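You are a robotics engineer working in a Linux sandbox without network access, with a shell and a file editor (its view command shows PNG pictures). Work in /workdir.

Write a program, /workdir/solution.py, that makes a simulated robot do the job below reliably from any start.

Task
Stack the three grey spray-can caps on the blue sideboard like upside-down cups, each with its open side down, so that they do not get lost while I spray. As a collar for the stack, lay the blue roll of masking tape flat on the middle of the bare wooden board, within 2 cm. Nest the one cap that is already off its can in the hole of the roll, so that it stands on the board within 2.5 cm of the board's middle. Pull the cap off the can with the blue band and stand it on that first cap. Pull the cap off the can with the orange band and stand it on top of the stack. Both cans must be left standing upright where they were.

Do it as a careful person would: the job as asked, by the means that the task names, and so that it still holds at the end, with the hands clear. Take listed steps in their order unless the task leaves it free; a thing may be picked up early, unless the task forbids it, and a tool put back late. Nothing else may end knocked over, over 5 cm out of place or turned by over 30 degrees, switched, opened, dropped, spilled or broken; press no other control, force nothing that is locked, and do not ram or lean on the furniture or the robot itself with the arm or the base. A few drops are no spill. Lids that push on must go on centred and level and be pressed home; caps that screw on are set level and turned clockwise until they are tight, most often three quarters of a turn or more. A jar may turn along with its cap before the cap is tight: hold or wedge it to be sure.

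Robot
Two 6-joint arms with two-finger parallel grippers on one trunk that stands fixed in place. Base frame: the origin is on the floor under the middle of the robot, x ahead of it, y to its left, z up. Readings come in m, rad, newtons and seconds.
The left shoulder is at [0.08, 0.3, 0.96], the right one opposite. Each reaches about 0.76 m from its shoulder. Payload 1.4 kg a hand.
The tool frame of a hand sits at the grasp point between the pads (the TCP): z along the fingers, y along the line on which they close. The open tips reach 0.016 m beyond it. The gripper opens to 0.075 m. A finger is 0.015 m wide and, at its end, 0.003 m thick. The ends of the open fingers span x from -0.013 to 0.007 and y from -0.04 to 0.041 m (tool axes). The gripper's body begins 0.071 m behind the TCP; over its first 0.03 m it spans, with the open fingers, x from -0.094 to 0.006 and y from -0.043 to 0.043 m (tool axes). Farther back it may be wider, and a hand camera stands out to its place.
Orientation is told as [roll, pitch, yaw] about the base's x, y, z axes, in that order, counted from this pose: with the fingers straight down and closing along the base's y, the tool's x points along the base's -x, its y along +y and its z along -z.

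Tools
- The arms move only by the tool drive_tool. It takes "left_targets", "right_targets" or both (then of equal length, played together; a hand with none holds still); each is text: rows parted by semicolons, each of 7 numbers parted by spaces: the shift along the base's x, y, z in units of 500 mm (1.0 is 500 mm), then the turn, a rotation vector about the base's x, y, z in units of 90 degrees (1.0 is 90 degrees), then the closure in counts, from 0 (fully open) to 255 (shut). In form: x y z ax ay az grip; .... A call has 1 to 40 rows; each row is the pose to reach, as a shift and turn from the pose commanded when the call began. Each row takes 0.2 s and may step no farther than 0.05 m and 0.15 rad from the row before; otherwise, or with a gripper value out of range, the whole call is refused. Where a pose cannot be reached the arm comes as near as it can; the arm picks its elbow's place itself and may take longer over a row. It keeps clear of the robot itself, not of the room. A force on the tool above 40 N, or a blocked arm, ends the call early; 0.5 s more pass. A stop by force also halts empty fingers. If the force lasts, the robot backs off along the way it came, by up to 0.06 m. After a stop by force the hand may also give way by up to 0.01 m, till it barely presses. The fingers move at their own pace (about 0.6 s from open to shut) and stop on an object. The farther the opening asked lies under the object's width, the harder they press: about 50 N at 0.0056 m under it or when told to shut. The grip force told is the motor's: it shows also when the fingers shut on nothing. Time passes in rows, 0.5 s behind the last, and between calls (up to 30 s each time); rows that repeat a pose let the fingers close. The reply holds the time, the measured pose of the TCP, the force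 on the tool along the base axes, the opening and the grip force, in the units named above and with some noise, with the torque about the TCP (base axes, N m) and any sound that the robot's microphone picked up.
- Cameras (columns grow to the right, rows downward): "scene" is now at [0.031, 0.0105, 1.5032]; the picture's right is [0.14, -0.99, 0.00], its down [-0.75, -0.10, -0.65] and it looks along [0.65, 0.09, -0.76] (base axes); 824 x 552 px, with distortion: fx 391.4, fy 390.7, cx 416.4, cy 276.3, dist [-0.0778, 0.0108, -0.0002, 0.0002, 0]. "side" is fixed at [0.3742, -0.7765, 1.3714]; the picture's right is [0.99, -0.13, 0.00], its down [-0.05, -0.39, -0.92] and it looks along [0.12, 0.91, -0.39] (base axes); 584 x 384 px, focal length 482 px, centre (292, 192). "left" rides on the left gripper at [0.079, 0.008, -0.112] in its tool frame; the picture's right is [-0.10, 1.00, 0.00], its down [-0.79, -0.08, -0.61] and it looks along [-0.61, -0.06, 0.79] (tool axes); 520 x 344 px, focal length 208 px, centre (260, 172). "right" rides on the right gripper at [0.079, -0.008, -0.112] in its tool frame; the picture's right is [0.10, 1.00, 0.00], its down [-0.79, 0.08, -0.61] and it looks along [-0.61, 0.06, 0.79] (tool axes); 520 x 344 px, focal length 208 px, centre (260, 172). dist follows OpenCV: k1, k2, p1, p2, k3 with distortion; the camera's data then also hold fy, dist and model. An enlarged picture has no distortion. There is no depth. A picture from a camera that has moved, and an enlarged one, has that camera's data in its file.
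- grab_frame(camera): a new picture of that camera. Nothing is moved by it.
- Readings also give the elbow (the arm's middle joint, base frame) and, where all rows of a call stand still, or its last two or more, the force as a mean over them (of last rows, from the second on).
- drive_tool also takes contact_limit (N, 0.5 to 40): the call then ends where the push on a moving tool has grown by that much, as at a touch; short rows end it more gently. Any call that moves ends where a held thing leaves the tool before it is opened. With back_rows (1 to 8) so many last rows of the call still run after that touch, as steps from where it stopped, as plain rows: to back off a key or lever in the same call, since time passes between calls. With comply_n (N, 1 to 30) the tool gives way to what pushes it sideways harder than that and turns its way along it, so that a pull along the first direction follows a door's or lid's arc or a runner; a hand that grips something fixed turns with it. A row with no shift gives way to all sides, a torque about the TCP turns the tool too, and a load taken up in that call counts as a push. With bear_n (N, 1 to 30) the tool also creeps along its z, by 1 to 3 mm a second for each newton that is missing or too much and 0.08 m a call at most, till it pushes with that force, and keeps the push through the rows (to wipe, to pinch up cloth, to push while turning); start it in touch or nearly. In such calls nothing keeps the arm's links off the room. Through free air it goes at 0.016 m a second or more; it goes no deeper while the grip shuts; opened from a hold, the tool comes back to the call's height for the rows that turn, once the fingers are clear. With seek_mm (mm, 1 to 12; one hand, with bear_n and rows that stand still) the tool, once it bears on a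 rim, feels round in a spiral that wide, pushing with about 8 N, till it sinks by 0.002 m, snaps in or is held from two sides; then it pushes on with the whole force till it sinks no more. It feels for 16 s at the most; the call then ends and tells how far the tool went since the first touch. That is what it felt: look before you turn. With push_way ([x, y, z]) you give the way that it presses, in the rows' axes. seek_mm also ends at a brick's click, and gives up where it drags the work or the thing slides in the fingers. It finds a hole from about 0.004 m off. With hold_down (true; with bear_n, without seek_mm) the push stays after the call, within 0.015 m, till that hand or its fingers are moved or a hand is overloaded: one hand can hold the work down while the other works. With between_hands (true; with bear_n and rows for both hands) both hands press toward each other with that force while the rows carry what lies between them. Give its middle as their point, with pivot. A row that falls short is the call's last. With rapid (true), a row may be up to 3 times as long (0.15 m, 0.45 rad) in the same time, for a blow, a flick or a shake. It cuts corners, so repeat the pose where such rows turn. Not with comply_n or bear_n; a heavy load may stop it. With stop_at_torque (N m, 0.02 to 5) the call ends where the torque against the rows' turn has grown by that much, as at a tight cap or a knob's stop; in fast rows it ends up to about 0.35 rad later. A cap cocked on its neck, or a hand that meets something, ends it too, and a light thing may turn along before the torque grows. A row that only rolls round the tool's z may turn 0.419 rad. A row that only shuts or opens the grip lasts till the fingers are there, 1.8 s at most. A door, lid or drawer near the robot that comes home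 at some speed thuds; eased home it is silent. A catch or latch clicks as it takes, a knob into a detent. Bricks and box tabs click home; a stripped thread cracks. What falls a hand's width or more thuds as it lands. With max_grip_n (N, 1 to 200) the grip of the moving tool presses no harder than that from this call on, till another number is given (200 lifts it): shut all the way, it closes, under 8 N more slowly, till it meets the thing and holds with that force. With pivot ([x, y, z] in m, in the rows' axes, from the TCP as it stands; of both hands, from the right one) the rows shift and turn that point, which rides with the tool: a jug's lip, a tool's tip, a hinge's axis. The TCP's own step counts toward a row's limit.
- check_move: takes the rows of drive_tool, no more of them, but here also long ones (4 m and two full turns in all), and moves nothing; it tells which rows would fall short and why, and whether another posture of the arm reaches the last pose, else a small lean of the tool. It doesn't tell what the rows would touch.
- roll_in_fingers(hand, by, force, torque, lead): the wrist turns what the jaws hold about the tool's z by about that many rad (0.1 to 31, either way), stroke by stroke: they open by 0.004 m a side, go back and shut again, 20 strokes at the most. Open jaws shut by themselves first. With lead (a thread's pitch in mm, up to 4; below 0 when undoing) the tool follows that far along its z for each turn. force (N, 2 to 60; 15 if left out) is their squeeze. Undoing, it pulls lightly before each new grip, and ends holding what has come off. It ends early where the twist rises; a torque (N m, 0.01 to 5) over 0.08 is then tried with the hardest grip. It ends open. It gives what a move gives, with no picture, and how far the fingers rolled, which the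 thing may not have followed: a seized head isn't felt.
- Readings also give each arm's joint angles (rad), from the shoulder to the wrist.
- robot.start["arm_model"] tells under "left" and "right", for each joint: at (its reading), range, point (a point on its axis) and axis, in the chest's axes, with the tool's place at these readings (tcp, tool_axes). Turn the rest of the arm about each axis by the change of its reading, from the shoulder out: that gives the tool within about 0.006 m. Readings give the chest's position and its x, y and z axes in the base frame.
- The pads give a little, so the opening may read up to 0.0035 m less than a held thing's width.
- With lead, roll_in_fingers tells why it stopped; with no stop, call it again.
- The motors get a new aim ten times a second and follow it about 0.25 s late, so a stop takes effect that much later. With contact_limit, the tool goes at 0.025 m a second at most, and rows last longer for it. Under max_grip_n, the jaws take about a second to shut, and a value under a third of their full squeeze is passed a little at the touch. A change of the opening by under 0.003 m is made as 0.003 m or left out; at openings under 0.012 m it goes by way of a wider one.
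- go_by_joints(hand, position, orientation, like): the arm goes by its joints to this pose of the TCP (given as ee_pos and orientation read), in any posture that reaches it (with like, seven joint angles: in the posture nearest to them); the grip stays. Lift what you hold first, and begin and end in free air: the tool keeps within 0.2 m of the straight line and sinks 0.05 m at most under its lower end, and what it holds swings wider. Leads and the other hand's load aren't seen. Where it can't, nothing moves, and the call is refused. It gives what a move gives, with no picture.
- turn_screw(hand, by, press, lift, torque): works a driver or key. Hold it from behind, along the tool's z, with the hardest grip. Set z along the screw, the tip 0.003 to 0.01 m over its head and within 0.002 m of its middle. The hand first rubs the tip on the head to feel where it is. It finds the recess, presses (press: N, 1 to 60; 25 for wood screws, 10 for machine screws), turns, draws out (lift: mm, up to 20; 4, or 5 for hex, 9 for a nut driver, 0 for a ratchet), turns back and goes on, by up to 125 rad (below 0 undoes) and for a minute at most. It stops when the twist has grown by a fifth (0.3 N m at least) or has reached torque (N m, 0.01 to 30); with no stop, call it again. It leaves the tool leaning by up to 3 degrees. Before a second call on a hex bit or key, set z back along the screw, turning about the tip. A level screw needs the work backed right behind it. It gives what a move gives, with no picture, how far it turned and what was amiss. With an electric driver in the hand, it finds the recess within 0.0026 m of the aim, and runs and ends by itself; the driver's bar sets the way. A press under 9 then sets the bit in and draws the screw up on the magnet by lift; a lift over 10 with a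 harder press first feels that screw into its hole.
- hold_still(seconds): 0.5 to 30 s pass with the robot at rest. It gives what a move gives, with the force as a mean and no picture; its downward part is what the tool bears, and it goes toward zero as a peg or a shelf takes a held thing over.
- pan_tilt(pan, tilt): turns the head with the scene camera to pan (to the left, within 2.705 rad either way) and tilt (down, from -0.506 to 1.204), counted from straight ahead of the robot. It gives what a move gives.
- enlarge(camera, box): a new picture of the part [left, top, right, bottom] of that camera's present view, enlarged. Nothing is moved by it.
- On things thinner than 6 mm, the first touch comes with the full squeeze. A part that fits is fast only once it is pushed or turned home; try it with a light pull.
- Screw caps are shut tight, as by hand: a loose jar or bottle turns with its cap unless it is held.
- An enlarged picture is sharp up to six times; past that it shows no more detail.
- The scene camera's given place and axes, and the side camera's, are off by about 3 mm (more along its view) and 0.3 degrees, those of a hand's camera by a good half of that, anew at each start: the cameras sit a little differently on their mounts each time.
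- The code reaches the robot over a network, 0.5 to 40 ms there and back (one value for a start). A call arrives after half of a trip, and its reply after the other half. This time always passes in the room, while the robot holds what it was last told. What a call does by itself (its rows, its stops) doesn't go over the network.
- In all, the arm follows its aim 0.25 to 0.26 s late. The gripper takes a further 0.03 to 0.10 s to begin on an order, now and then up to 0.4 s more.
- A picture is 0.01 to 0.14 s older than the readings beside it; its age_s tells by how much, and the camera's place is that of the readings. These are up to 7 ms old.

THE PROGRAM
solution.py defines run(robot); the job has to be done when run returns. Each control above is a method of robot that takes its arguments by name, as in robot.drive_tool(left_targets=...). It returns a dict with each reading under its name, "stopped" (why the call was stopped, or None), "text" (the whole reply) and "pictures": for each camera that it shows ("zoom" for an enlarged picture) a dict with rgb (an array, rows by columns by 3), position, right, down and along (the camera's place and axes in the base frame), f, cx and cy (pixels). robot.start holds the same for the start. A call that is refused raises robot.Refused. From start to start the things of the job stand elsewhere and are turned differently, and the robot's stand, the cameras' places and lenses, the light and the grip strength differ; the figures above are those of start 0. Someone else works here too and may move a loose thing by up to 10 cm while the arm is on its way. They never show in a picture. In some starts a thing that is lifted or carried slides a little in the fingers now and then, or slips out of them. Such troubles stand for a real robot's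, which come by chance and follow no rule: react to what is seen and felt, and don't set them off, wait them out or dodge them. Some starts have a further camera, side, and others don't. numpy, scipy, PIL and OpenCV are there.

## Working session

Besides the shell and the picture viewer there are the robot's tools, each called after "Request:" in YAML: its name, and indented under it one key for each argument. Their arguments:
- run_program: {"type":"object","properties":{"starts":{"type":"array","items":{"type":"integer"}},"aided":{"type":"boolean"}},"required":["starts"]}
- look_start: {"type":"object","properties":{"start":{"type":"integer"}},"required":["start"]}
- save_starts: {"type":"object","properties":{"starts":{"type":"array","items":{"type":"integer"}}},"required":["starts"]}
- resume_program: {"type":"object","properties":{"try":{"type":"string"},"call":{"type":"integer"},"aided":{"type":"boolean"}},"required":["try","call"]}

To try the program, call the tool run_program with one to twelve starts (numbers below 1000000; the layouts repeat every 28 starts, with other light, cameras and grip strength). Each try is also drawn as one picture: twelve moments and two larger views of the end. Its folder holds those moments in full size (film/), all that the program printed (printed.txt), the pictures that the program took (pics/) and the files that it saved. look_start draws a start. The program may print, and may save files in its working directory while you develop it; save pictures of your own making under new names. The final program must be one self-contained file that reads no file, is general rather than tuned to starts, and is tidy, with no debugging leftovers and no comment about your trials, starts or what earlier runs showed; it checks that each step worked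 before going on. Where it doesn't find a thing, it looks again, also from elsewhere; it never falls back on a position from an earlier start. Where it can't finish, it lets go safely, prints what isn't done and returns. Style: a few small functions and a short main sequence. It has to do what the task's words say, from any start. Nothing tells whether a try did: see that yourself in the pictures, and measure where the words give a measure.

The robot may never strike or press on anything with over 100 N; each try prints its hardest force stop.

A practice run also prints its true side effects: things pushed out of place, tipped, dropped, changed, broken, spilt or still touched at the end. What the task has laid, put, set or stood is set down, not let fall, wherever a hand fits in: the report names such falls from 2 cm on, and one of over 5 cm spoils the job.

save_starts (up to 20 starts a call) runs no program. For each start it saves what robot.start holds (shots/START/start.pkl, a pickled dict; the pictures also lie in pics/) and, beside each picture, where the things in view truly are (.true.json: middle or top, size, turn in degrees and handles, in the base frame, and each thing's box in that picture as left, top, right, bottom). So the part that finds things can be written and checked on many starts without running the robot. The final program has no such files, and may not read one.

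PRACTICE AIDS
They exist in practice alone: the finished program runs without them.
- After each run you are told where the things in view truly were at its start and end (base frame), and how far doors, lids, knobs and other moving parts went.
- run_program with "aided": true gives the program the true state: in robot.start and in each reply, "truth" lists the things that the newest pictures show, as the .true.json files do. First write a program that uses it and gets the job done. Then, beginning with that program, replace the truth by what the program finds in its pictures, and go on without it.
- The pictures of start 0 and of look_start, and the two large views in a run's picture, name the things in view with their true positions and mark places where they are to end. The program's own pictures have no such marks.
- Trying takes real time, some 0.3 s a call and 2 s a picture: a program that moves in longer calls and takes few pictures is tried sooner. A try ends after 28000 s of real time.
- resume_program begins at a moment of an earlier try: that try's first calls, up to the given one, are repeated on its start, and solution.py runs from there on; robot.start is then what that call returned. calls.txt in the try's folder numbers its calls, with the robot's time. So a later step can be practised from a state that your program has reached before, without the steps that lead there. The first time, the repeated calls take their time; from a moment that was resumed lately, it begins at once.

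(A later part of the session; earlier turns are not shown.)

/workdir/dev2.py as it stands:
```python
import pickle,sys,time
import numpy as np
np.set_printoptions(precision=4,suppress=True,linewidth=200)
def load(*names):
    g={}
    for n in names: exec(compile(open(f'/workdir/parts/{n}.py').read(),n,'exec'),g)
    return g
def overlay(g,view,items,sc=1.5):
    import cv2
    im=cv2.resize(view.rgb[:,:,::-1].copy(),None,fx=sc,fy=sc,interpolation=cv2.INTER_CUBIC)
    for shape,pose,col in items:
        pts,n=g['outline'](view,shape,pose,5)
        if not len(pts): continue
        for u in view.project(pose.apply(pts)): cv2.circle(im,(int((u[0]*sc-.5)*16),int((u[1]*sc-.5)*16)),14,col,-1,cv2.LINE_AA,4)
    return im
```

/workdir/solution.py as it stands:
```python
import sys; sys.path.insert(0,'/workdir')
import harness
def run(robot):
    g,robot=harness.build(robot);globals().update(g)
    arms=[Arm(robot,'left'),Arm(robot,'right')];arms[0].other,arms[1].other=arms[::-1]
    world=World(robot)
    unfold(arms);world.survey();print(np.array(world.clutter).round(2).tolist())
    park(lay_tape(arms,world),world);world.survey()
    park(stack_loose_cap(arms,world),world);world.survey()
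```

```bash
cd /workdir && ls && wc -l parts/*.py harness.py solution.py && cat parts/a_geo.py parts/b_vision.py
```

```text
__pycache__
camerr.pkl
dev.py
dev2.py
geo0.py
harness.py
kin.py
lib_truth.py
mont.py
parts
pics
runs
shots
solution.py
start0
t1.py
t10.py
t2.py
t3.py
t4.py
t5.py
t6.py
t7.py
t8.py
t9.py
vis0.py
   91 parts/a_geo.py
  184 parts/b_vision.py
  186 parts/c_survey.py
  177 parts/d_arm.py
  109 parts/e_plan.py
  109 parts/f_job.py
   47 harness.py
    9 solution.py
  912 total
import cv2
import numpy as np
from scipy.spatial.transform import Rotation

UP = np.array([0.0, 0.0, 1.0])
TABLE = 0.80
CAP_R, CAP_H = 0.033, 0.0512
CAN_RIM, CAN_H = 0.1474, 0.179
TAPE_R, HOLE_R, TAPE_H = 0.056, 0.038, 0.025
BOARD_HALF, BOARD_H = np.array([0.095, 0.065]), 0.018
OPEN = 0.075


class Trouble(Exception):
    """A step did not go as planned."""


# ---------------------------------------------------------------- geometry

def norm(v):
    return np.linalg.norm(v, axis=-1)


def unit(v):
    return v / np.maximum(norm(v), 1e-9)[..., None]


def dot(a, b):
    return (a * b).sum(-1, keepdims=True)


def flat(v):
    return v * np.array([1.0, 1.0, 0.0])


def turn(rotvec):
    return Rotation.from_rotvec(rotvec).as_matrix()


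def rotvec(matrix):
    return Rotation.from_matrix(matrix).as_rotvec()


def swing(a, b):
    """The least turn that takes the direction a to b."""
    axis = np.cross(a, b)
    return turn(unit(axis) * np.arctan2(norm(axis), a @ b))


def tool_axes(yaw, tilt):
    """Tool axes (columns): fingers close level, point along yaw, raised from straight down by tilt."""
    yaw, tilt = np.broadcast_arrays(yaw, tilt)
    c, s, ct, st = np.cos(yaw), np.sin(yaw), np.cos(tilt), np.sin(tilt)
    return np.stack([np.stack([-c * ct, -s * ct, -st], -1), np.stack([-s, c, 0 * c], -1),
                     np.stack([c * st, s * st, -ct], -1)], -1)


class Pose:
    """A place and three axes; the arrays may hold many poses."""

    def __init__(self, p, R=np.eye(3)):
        self.p, self.R = np.asarray(p, float), R

    def __mul__(self, other):
        return Pose(self.p + (self.R @ other.p[..., None])[..., 0], self.R @ other.R)

    def __add__(self, shift):
        return Pose(self.p + shift, self.R)

    def __getitem__(self, i):
        return Pose(self.p[i], self.R[i])

    def inverse(self):
        return Pose(-self.R.T @ self.p, self.R.T)

    def apply(self, points):
        return self.p[..., None, :] + points @ np.swapaxes(self.R, -1, -2)

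    def toward(self, other, shares):
        shares = np.asarray(shares)[:, None]
        return Pose(self.p + shares * (other.p - self.p), turn(shares * rotvec(other.R @ self.R.T)) @ self.R)


def ring(radius, height, n=72):
    a = np.arange(n) * 2 * np.pi / n
    return np.c_[radius * np.cos(a), radius * np.sin(a), np.full(n, height)]


def lathe(profile):
    return np.vstack([ring(radius, height) for radius, height in profile])


# ---------------------------------------------------------------- seeing

class Shape:
    """A convex body over its foot, with sharp circles round its side (belts) and on its top (crowns)."""

    def __init__(self, hull, belts=(), crowns=(), below=np.inf):
        self.hull, self.belts, self.crowns, self.below = hull, belts, crowns, below
        self.radius, self.height = norm(hull[:, :2]).max(), hull[:, 2].max()
        self.middle = self.height / 2 * UP


CAP_PROFILE = [(0.0327, 0)] + [(0.0276 + 0.0046 * np.cos(a), CAP_H - 0.0046 * (1 - np.sin(a)))
                               for a in np.radians([0, 30, 60, 90])]
CAP = Shape(lathe(CAP_PROFILE))
CAN = Shape(lathe([(0.0325, 0)] + [(r, z + CAN_RIM) for r, z in CAP_PROFILE]), belts=[(0.0327, CAN_RIM)])
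BARE_CAN = Shape(lathe([(0.0325, 0), (0.0325, CAN_RIM), (0.008, CAN_H)]))
CAN_BODY = Shape(CAN.hull, below=CAN_RIM - 0.004)
TAPE = Shape(lathe([(TAPE_R, 0), (TAPE_R, TAPE_H)]), crowns=[(0.041, TAPE_H)])
BOARD = Shape(np.array([[*(BOARD_HALF * (x, y)), z] for x in (-1, 1) for y in (-1, 1) for z in (0, BOARD_H)]))


class View:
    """A picture with its camera; moved is a known correction of the camera's place."""

    def __init__(self, reply, moved=Pose([0, 0, 0])):
        picture, = reply["pictures"].values()
        axes = np.array([picture["right"], picture["down"], picture["along"]], float).T
        self.camera = moved * Pose(picture["position"], axes)
        self.f = np.array([picture["f"], picture.get("fy", picture["f"])])
        self.centre = np.array([picture["cx"], picture["cy"]])
        self.dist = picture.get("dist", np.zeros(5))
        self.rgb = np.asarray(picture["rgb"])
        self.size = np.array(self.rgb.shape[1::-1])
        lab = cv2.cvtColor(self.rgb.astype(np.float32) / 255, cv2.COLOR_RGB2Lab)
        self.lab = cv2.GaussianBlur(lab * np.float32([1, 2, 2]), (0, 0), 1.0)
        self.screens = []

    def project(self, points):
        d = (points - self.camera.p) @ self.camera.R
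        q = np.clip(d[..., :2] / np.maximum(d[..., 2:], 0.01), -4, 4)
        r2 = np.minimum(dot(q, q), 2.5)
        return q * (1 + self.dist[0] * r2 + self.dist[1] * r2 ** 2) * self.f + self.centre

    def read(self, image, pixels):
        """Values of an image of this view's size at any array of pixels."""
        at = (pixels - 0.5).astype(np.float32).reshape(-1, pixels.shape[-2], 2)
        values = np.concatenate([cv2.remap(image, at[i:i + 30000], None, cv2.INTER_LINEAR,
                                           borderMode=cv2.BORDER_REPLICATE) for i in range(0, len(at), 30000)])
        return values.reshape(pixels.shape[:-1] + image.shape[2:])

    def silhouette(self, points, grow=2):
        mask = np.zeros(self.rgb.shape[:2], np.uint8)
        cv2.fillConvexPoly(mask, cv2.convexHull(self.project(points).astype(np.int32)), 1)
        return cv2.dilate(mask, np.ones((2 * grow + 1,) * 2, np.uint8))

    def screen(self, points, covers=lambda behind: True):
        """Notes a convex body that hides what lies behind it."""
        self.screens.append((self.silhouette(points), covers))

    def shows(self, points):
        pixels = self.project(points)
        seen = ((pixels > 4) & (pixels < self.size - 4)).all(-1)
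        for mask, covers in self.screens:
            seen &= ~((self.read(mask, pixels) > 0) & covers(points))
        return seen

    def grain(self):
        """The direction of edges as cosine and sine of twice the angle; short where there is no edge."""
        gx, gy = (cv2.Sobel(self.lab, -1, *order) / 8 for order in ((1, 0), (0, 1)))
        xx, yy, xy = (cv2.GaussianBlur((a * b).sum(2), (0, 0), 0.8) for a, b in ((gx, gx), (gy, gy), (gx, gy)))
        return np.dstack([xx - yy, 2 * xy]) / (xx + yy + 1.0)[..., None]


def resample(view, pose, loop, step):
    """Evenly spaced points on a closed line of a body, with the line's normals in the picture."""
    loop = np.vstack([loop, loop[:1]])
    pixels = view.project(pose.apply(loop))
    length = np.r_[0, np.cumsum(norm(np.diff(pixels, axis=0)) + 1e-9)]
    at = np.arange(step / 2, length[-1], step)
    i = np.searchsorted(length, at) - 1
    depth = np.maximum((pose.apply(loop) - view.camera.p) @ view.camera.R[:, 2], 0.01)
    a, b = (length[i + 1] - at) / depth[i], (at - length[i]) / depth[i + 1]
    points = (a[:, None] * loop[i] + b[:, None] * loop[i + 1]) / (a + b)[:, None]
    return points, unit(pixels[i + 1] - pixels[i])[:, ::-1] * [1, -1]


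def outline(view, shape, pose, step=3):
    """The points of a body at which the view should show an edge, and the edge's normals."""
    eye = pose.inverse().apply(view.camera.p[None])[0]
    order = cv2.convexHull(view.project(pose.apply(shape.hull)).astype(np.float32), returnPoints=False)[:, 0]
    parts = [resample(view, pose, shape.hull[order], step)]
    parts += [resample(view, pose, ring(r, z), step) for r, z in shape.crowns if eye[2] > z + 0.01]
    for r, z in shape.belts:
        points, normals = resample(view, pose, ring(r, z), step)
        near = points[:, :2] @ eye[:2] > 1.5 * r * r
        parts.append((points[near], normals[near]))
    points, normals = (np.vstack(part) for part in zip(*parts))
    seen = view.shows(pose.apply(points)) & (points[:, 2] < shape.below)
    return points[seen], normals[seen]


def doubled(normals):
    return np.c_[normals[:, 0] ** 2 - normals[:, 1] ** 2, 2 * normals[:, 0] * normals[:, 1]]


def find_edges(view, pixels, normals, reach):
    """How far along each normal the best edge lies, and how strong it is."""
    s = np.arange(-reach - 1, reach + 1.01, 0.5)
    colours = view.read(view.lab, pixels[:, None] + s[:, None] * normals[:, None])
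    slope, s = norm(colours[:, 4:] - colours[:, :-4]), s[2:-2]
    peak = np.zeros_like(slope)
    peak[:, 1:-1] = (slope[:, 1:-1] >= slope[:, :-2]) & (slope[:, 1:-1] >= slope[:, 2:])
    worth = peak * slope / (slope + 4) * np.exp(-(s / reach) ** 2)
    k, i = np.clip(worth.argmax(1), 1, len(s) - 2), np.arange(len(pixels))
    a, b, c = slope[i, k - 1], slope[i, k], slope[i, k + 1]
    return s[k] + 0.25 * np.clip((a - c) / np.minimum(a - 2 * b + c, -1e-6), -2, 2), b * peak[i, k]


def nudge(shape, pose, change):
    """The pose after a shift and a turn about the body's middle."""
    R = turn(change[3:]) @ pose.R
    return Pose(pose.p + change[:3] + (pose.R - R) @ shape.middle, R)


def refine(view, shape, guess, doubt):
    """Draws the outline onto the nearest edges; doubt is how unsure each of the six freedoms is."""
    change = np.zeros(6)
    for reach in (6, 5, 4, 3, 3, 2, 2):
        points, normals = outline(view, shape, nudge(shape, guess, change * doubt))
        if len(points) < 20:
            break

        def along_normals(x):
            return dot(view.project(nudge(shape, guess, x * doubt).apply(points)), normals)[:, 0]

        pixels = view.project(nudge(shape, guess, change * doubt).apply(points))
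        gaps, strength = find_edges(view, pixels, normals, reach)
        J = np.array([(along_normals(change + 0.01 * e) - along_normals(change)) / 0.01 for e in np.eye(6)]).T
        step = np.zeros(6)
        for _ in range(4):
            weight = strength ** 2 / (strength ** 2 + 6) / (1 + ((gaps - J @ step) / (reach / 4)) ** 2)
            step = np.linalg.solve(J.T @ (J * weight[:, None]) + np.eye(6), J.T @ (weight * gaps) - change)
        change += step
    return nudge(shape, guess, change * doubt)


def agreement(view, shape, pose, grain):
    """The share of the outline that lies on edges of the right direction."""
    points, normals = outline(view, shape, pose)
    if len(points) < 30:
        return 0.0
    pixels = view.project(pose.apply(points))
    gaps, strength = find_edges(view, pixels, normals, 3)
    parallel = dot(view.read(grain, pixels), doubled(normals))[:, 0]
    return np.mean((abs(gaps) < 1.2) & (strength > 1.5) & (parallel > 0.25))


def fit(view, shape, guess, doubt, shifts=np.zeros((1, 3))):
    """The pose of a body near a guess and how well it agrees with the picture; shifts are tried first."""
    grain = view.grain()
    points, normals = outline(view, shape, guess, step=6)
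    if len(points) < 15:
        return guess, 0.0
    points = guess.apply(points).astype(np.float32)
    score = np.concatenate([(view.read(grain, view.project(points + some[:, None])) * doubled(normals)).sum((1, 2))
                            for some in np.array_split(shifts, len(shifts) // 3000 + 1)])
    found = []
    for _ in range(4):
        shift = shifts[score.argmax()]
        score[norm(shifts - shift) < 0.006] = -np.inf
        pose = refine(view, shape, guess + shift, np.array(doubt))
        found.append((pose, agreement(view, shape, pose, grain)))
        if found[-1][1] > 0.85 or np.isinf(score).all():
            break
    return max(found, key=lambda result: result[1])


def lattice(axes, spans, steps):
    """Shifts within a span each way along the given axes."""
    grid = np.meshgrid(*[np.arange(-round(span / step), round(span / step) + 1) * step
                         for span, step in zip(spans, steps)])
    return np.stack(grid, -1).reshape(-1, len(spans)) @ np.array(axes, float)
```

```bash
cd /workdir && cat parts/c_survey.py parts/d_arm.py
```

```text
# ---------------------------------------------------------------- finding the things

# Colours as log(red / green) and log(blue / green) beyond those of the sideboard's top, and their spread.
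COLOURS = {"top": (0, 0, 0.07), "grey": (0.18, -0.05, 0.06), "wood": (0.34, -0.36, 0.1),
           "blue": (-0.17, 0.45, 0.2), "orange": (0.75, -0.9, 0.3)}
ALONG_TOP = [[1, 0, 0], [0, 1, 0]]
SLIDING = [0.01, 0.01, 0.001, 1e-6, 1e-6, 1e-6]
FREE = [0.02, 0.02, 0.02, 0.06, 0.06, 1e-6]


def colour_maps(view):
    log = np.log(cv2.GaussianBlur(view.rgb.astype(np.float32), (0, 0), 0.7) + 4)
    tone = np.dstack([log[..., 0] - log[..., 1], log[..., 2] - log[..., 1], log[..., 1]])
    middle = lattice(ALONG_TOP, [0.12, 0.3], [0.01, 0.01]) + [0.55, 0, TABLE]
    tone -= np.median(view.read(tone, view.project(middle)), 0)
    maps = {name: np.exp(-0.5 * (norm(tone[..., :2] - np.float32([a, b])) / spread) ** 2)
            for name, (a, b, spread) in COLOURS.items()}
    maps["grey"] *= tone[..., 2] > -0.55
    return maps


def front(radius, heights):
    """Points on the side of a round thing that faces the robot."""
    return np.vstack([ring(radius, z, 12)[4:9] for z in heights])


def rectangle(half, height):
    share = np.linspace(-1, 1, 5)
    return np.array([[*(half * corner), height] for s in share for corner in ((s, 1), (s, -1), (1, s), (-1, s))])


def probes_for(name):
    """Where a thing shows a colour, and where it does not: (points, colour, shown)."""
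    if name == "board":
        return [(rectangle(BOARD_HALF - 0.008, BOARD_H), "wood", True),
                (rectangle(BOARD_HALF + 0.025, BOARD_H), "wood", False)]
    if name == "tape":
        return [(ring(0.049, TAPE_H, 16), "blue", True), (ring(0.025, TAPE_H, 8), "blue", False),
                (ring(0.08, TAPE_H, 12), "blue", False)]
    if name == "cap":
        return [(np.vstack([ring(0.024, CAP_H, 8), front(CAP_R, [0.012, 0.03])]), "grey", True),
                (ring(0.065, CAP_H / 2, 12), "grey", False)]
    return [(front(CAP_R, [CAN_RIM - 0.006]), name, True), (front(CAP_R, [CAN_RIM + 0.012]), name, False),
            (front(0.028, [0.01, 0.05, 0.09]), "top", False), (front(0.05, [0]), "top", True)]


class World:
    """What the head camera has shown of the things on the sideboard."""

    def __init__(self, robot):
        self.robot = robot
        self.board = self.tape = None
        self.cans, self.capped, self.stack, self.loose, self.clutter = {}, {}, [], [], []
        self.gaze = 0

    def glance(self):
        """A new picture of the whole top."""
        pan, tilt = [(0, 0.9), (0.25, 0.8), (-0.25, 1.0)][self.gaze % 3]
        self.robot.pan_tilt(pan=pan, tilt=tilt)
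        self.view = View(self.robot.grab_frame(camera="scene"))
        self.maps = colour_maps(self.view)
        self.unexplained = (self.maps["top"] < 0.1).astype(np.uint8)

    def close_up(self, shape, pose):
        pixels = self.view.project(pose.apply(shape.hull))
        width = min(max(1.5 * np.ptp(pixels[:, 0]), 2.2 * np.ptp(pixels[:, 1]), 190), self.view.size[0])
        half = np.array([width / 2, width / 3])
        middle = np.clip((pixels.min(0) + pixels.max(0)) / 2, half, self.view.size - half)
        return View(self.robot.enlarge(camera="scene", box=[int(v) for v in np.r_[middle - half, middle + half]]))

    def ground(self, places):
        """The given places, set on the sideboard or on the board."""
        places = flat(places) + TABLE * UP
        if self.board is not None:
            on_board = (abs((places - self.board.p) @ self.board.R)[..., :2] < BOARD_HALF).all(-1)
            places = places + on_board[..., None] * BOARD_H * UP
        return places

    def candidates(self, name, count=4):
        """The poses at which the picture's colours suit a thing best."""
        step, yaws = (0.01, np.arange(0, np.pi, 0.13)) if name == "board" else (0.005, [0])
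        places = lattice(ALONG_TOP, [0.26, 0.55], [step, step]) + [0.55, 0, TABLE]
        places = places if name == "board" else self.ground(places)
        score = np.ones((len(places), len(yaws)))
        for i, yaw in enumerate(yaws):
            for points, colour, shown in probes_for(name):
                pixels = self.view.project(places[:, None] + points @ turn(yaw * UP).T)
                share = self.view.read(self.maps[colour], pixels).mean(1)
                score[:, i] *= share if shown else 1 - share
        for _ in range(count):
            i, j = np.unravel_index(score.argmax(), score.shape)
            if score[i, j] < 0.12:
                return
            score[norm(places - places[i]) < 0.04] = 0
            yield Pose(places[i], turn(yaws[j] * UP))

    def bodies(self):
        known = [(TAPE, self.tape)] if self.tape else []
        known += [(CAN if self.capped[name] else BARE_CAN, can) for name, can in self.cans.items()]
        return known + [(CAP, cap) for cap in self.stack + self.loose]

    def measure(self, shape, guess, doubt=SLIDING, view=None):
        """Fits a thing in an enlarged picture, leaving out what nearer things hide."""
        view = view or self.close_up(shape, guess)
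        view.screens = []
        for other, pose in self.bodies():
            nearer = norm(pose.p + other.middle - view.camera.p) < norm(guess.p + shape.middle - view.camera.p)
            if nearer and not (other is shape and norm(pose.p - guess.p) < 0.02):
                view.screen(pose.apply(other.hull))
        return fit(view, shape, guess, doubt, lattice(ALONG_TOP, [0.015, 0.015], [0.001, 0.001]))

    def erase(self, shape, pose):
        """Takes the colours of a thing that is accounted for out of the search."""
        rest = 1 - self.view.silhouette(pose.apply(shape.hull))
        for colour in ("grey", "blue", "orange"):
            self.maps[colour] *= rest
        self.unexplained &= rest

    def find(self, name, shape, doubt=SLIDING):
        for guess in self.candidates(name):
            pose, match = self.measure(shape, guess, doubt)
            if match > 0.55:
                return pose
        raise Trouble(f"the {name} was not found")

    def find_can(self, name):
        self.cans.pop(name, None)
        for guess in self.candidates(name):
            view = self.close_up(CAN, guess)
            can, match = self.measure(CAN_BODY, guess, view=view)
            if match > 0.5:
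                self.capped[name] = agreement(view, CAP, can + CAN_RIM * UP, view.grain()) > 0.62
                self.cans[name] = can
                return self.erase(CAN if self.capped[name] else BARE_CAN, can)
        raise Trouble(f"the can with the {name} band was not found")

    def find_stack(self):
        """The caps that stand in the roll, from the lowest up."""
        self.stack = []
        view = self.close_up(CAN, self.tape)
        for level in (2, 1, 0):
            top, match = self.measure(CAP, self.tape + level * CAP_H * UP, view=view)
            if match > 0.62 and norm(flat(top.p - self.tape.p)) < 0.02:
                self.stack = [top + below * CAP_H * UP for below in range(-level, 1)]
                break
        for cap in self.stack:
            self.erase(CAP, cap)

    def find_loose(self):
        self.loose = []
        for _ in range(3 - len(self.stack) - sum(self.capped.values())):
            self.loose.append(self.find("cap", CAP))
            self.erase(CAP, self.loose[-1])

    def find_clutter(self):
        """Posts that stand for whatever else is on the sideboard, as high as the picture allows it to be."""
        near = min(thing.p[0] for thing in [self.tape, *self.loose, *self.cans.values()]) - 0.03
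        places = lattice(ALONG_TOP, [0.24, 0.54], [0.03, 0.03]) + [0.54, 0, TABLE]
        places = places[(places[:, 0] > near) & (places[:, 0] < self.board.p[0])]
        column = np.arange(0.005, 0.17, 0.015)[:, None] * UP
        solid = cv2.morphologyEx(self.unexplained, cv2.MORPH_OPEN, np.ones((5, 5), np.uint8))
        heights = 0.015 * np.cumprod(self.view.read(solid, self.view.project(places[:, None] + column)), 1).sum(1)
        self.clutter = [(*place[:2], 0.02, TABLE + height) for place, height in zip(places, heights) if height > 0]

    def survey(self):
        self.glance()
        self.board = None
        self.board = self.find("board", BOARD, [0.01, 0.01, 0.001, 1e-6, 1e-6, 0.15])
        self.tape = self.find("tape", TAPE)
        self.erase(TAPE, self.tape)
        for name in ("orange", "blue"):
            self.find_can(name)
        self.find_stack()
        self.find_loose()
        self.erase(BOARD, self.board)
        if not self.clutter:
            self.find_clutter()

    def posts(self, without=()):
        """All things as upright cylinders (x, y, radius, top), but for those that stand at the given poses."""
        posts = [(*pose.p[:2], shape.radius, pose.p[2] + shape.height) for shape, pose in self.bodies()
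                 if not any(norm(pose.p - other.p) < 1e-6 for other in without)]
        tiles = self.board.apply(lattice(ALONG_TOP, [0.06, 0.03], [0.06, 0.03]))
        return np.array(posts + [(*tile[:2], 0.042, TABLE + BOARD_H) for tile in tiles] + self.clutter)


# ---------------------------------------------------------------- the arms

UPPER_ARM, FOREARM = 0.264, 0.2522
FINGER_BALLS = 16


def shoulder_axis(side):
    return np.array([0.06, 0.3 * side, 0.96])


def hand_balls(side, opening):
    """Balls (x, y, z, radius) in tool axes that cover the camera, the wrist and, last, the fingers."""
    balls = [(0.086, 0.009 * side, -0.122, 0.016), (-0.1, 0, -0.165, 0.04)]
    balls += [(x, 0.1 * x * side, -0.127, 0.008) for x in (0.008, 0.032, 0.056)]
    balls += [(-0.044, 0, z, 0.032) for z in (-0.115, -0.145, -0.175, -0.205)]
    balls += [(x, y, -0.085, 0.02) for x in (-0.012, -0.044, -0.076) for y in (-0.03, 0, 0.03)]
    finger = [(-0.006, 0.012, -0.059, 0.016), (-0.035, 0.012, -0.059, 0.016), (-0.068, 0.012, -0.059, 0.016),
              (-0.003, 0.008, -0.032, 0.012), (-0.028, 0.008, -0.032, 0.012),
              (-0.001, 0.003, -0.01, 0.009), (-0.017, 0.003, -0.01, 0.009), (-0.002, 0, 0.008, 0.009)]
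    return np.array(balls + [(x, way * (opening / 2 + y), z, r) for way in (-1, 1) for x, y, z, r in finger])


def arm_posture(side, tool):
    """Centres and radii of balls along the links, and how much reach and joint range is left (m)."""
    x, y, z = (tool.R[..., i] for i in range(3))
    cross = tool.p - 0.0445 * x - 0.1655 * z
    out = unit(flat(cross - shoulder_axis(side)))
    across = np.cross(UP, out)
    link = unit(z - dot(z, across) * across)
    shoulder, wrist = shoulder_axis(side) + 0.02 * out, cross - 0.0746 * link
    span = norm(wrist - shoulder)[..., None]

    def lean(v):
        return np.arctan2(dot(v, out), v[..., 2:])

    def corner(a, b, opposite):
        return np.arccos(np.clip((a ** 2 + b ** 2 - opposite ** 2) / (2 * a * b), -1, 1))

    raise_ = lean(wrist - shoulder) - corner(span, UPPER_ARM, FOREARM)
    bend = np.pi + 0.24 - corner(UPPER_ARM, FOREARM, span)
    pitch = lean(link) % (2 * np.pi) - raise_ - bend
    roll = np.arctan2(dot(np.cross(across, link), y), dot(np.cross(across, link), x))
    angles = [1.536 + raise_, 3.054 - bend, 1.536 - abs(pitch), 1.53 - abs(np.arcsin(dot(z, across))), 2.06 - abs(roll)]
    slack = np.minimum(UPPER_ARM + FOREARM - span, 0.1 * np.minimum.reduce(angles))[..., 0]
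    upper, fore = (np.sin(a) * out + np.cos(a) * UP for a in (raise_, raise_ + bend))
    centres = [shoulder + upper * d for d in (0.14, 0.2, UPPER_ARM)] + [wrist - fore * d for d in np.arange(7) * 0.04]
    return np.stack(centres, -2), np.array([0.045, 0.045, 0.05, 0.038, 0.034, 0.035, 0.036, 0.038, 0.04, 0.042]), slack


def gap_to_posts(centres, radii, posts):
    centres, posts = centres.astype(np.float32)[..., None], posts.astype(np.float32).T
    aside = np.hypot(centres[..., 0, :] - posts[0], centres[..., 1, :] - posts[1]) - posts[2]
    above = centres[..., 2, :] - posts[3]
    gap = np.hypot(np.maximum(aside, 0), np.maximum(above, 0)) + np.minimum(np.maximum(aside, above), 0)
    return (gap.min(-1) - radii).min(-1)


def gap_to_balls(centres, radii, others, other_radii):
    squares = dot(centres, centres) + dot(others, others).T - 2 * centres @ others.T
    return ((np.sqrt(np.maximum(squares, 0)) - other_radii).min(-1) - radii).min(-1)


class Arm:
    """One arm. Its true pose is its reading, corrected by what its camera has last shown."""

    def __init__(self, robot, name):
        self.robot, self.name, self.side = robot, name, 1 if name == "left" else -1
        self.other = None
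        self.note(robot.start)
        self.command, self.correction = self.reading, Pose([0, 0, 0])
        self.width = OPEN
        self.held = self.held_at = None

    def note(self, reply):
        R = Rotation.from_euler("xyz", reply[self.name + "_orientation"]).as_matrix() @ np.diag([-1.0, 1, -1])
        self.reading = Pose(reply[self.name + "_ee_pos"], R)
        self.opening, self.force = reply[self.name + "_opening"], np.array(reply[self.name + "_ft_force"])

    @property
    def pose(self):
        return self.reading * self.correction

    def balls(self, tool):
        """Balls that cover the arm at the given tool poses, and the reach that is left there."""
        centres, radii, slack = arm_posture(self.side, tool)
        hand = hand_balls(self.side, self.width if self.held is None else self.opening)
        return np.concatenate([centres, tool.apply(hand[:, :3])], -2), np.r_[radii, hand[:, 3]], slack

    def rows_to(self, commands, step):
        rows = [self.command]
        for command in commands:
            way = max(norm(command.p - rows[-1].p), norm(rotvec(command.R @ rows[-1].R.T)) / 4)
            count = max(int(np.ceil(way / step)), 1)
            rows += list(rows[-1].toward(command, np.arange(1, count + 1) / count))
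        return rows[1:]

    def row_text(self, row):
        numbers = np.r_[(row.p - self.command.p) / 0.5, rotvec(row.R @ self.command.R.T) / (np.pi / 2)]
        return " ".join(f"{v:.5f}" for v in numbers) + f" {round(255 * (1 - self.width / OPEN))}"

    def follow(self, poses, step=0.025):
        """Moves the tool through the given true poses."""
        drive({self: self.rows_to([pose * self.correction.inverse() for pose in poses], step)})

    def settle(self, pose, tolerance=0.001, lead=0.02, rounds=10):
        """Goes to a pose and leads the command on until the soft joints have followed."""
        aim = pose * self.correction.inverse()
        if norm(aim.p - self.reading.p) > 0.012:
            self.follow([pose], 0.012)
        for _ in range(rounds):
            miss, twist, before = aim.p - self.reading.p, rotvec(aim.R @ self.reading.R.T), self.reading
            if norm(miss) < tolerance and norm(twist) < 8 * tolerance:
                return
            command = Pose(self.command.p + miss, turn(twist) @ self.command.R)
            excess = norm(command.p - aim.p) / lead
            if excess > 1 and norm(self.command.p - aim.p) > 0.9 * lead:
                return
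            drive({self: self.rows_to([aim.toward(command, [min(1, 1 / excess)])[0]], 0.012)})

    def grip(self, width, force=200):
        self.width = width
        drive({self: [self.command]}, max_grip_n=force)

    def view(self):
        view = View(self.robot.grab_frame(camera=self.name), self.pose * self.reading.inverse())
        tool, half = self.pose, self.opening / 2
        view.screen(tool.apply(np.array([(x, y, z) for x in (-0.094, 0.01) for y in (-0.05, 0.05) for z in (-0.06, -0.1)])))
        for way in (-1, 1):
            finger = [(0.01, 0, 0.017), (-0.01, 0, 0.017), (0.01, 0.005, 0.017), (0.011, 0, -0.07),
                      (-0.06, 0, -0.06), (0.011, 0.028, -0.07), (0.011, 0.028, -0.05), (-0.06, 0.028, -0.06)]
            view.screen(tool.apply((np.array(finger) + [0, half, 0]) * [1, way, 1]),
                        lambda points, way=way: way * (points - tool.p) @ tool.R[:, 1] > half + 0.002)
        return view

    def spot(self, view, shape, guess, span):
        ray = unit(guess.p + shape.middle - view.camera.p)
        across = unit(np.cross(ray, view.camera.R[:, 1]))
        shifts = lattice([across, np.cross(ray, across), ray], [span, span, 0.8 * span], [0.0013, 0.0013, 0.004])
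        return fit(view, shape, guess, FREE, shifts)

    def sight(self, shape, pose, span=0.012, view=None):
        """Corrects the arm's pose by a thing that stands at a known place; returns how far the tool was off."""
        view = view or self.view()
        if self.held:
            view.screen((self.pose * self.held_at).apply(self.held.hull))
        seen, match = self.spot(view, shape, pose, span)
        if match < 0.55:
            raise Trouble(f"the {self.name} hand does not see the thing where it was")
        before = self.pose
        true = Pose(pose.p, swing(seen.R[:, 2], pose.R[:, 2])) * Pose(-seen.p) * before
        self.correction = self.reading.inverse() * true
        return norm(true.p - before.p)

    def check_hold(self, span=0.012):
        """Measures how the held thing lies in the fingers."""
        seen, match = self.spot(self.view(), self.held, self.pose * self.held_at, span)
        if match < 0.55:
            raise Trouble(f"the {self.name} hand does not see what it holds")
        self.held_at = self.pose.inverse() * seen


def drive(moves, **options):
    """Plays rows of commanded poses for one arm or both."""
    arm = next(iter(moves))
    count = max(map(len, moves.values()))
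    for first in range(0, count, 40):
        rows = {one: (rows + rows[-1:] * count)[first:min(first + 40, count)] for one, rows in moves.items()}
        reply = arm.robot.drive_tool(**{one.name + "_targets": "; ".join(map(one.row_text, rows[one])) for one in rows},
                                     **options)
        for one in (arm, arm.other):
            one.note(reply)
        for one in rows:
            one.command = one.reading if reply["stopped"] else rows[one][-1]
        if reply["stopped"]:
            raise Trouble(reply["stopped"])
```

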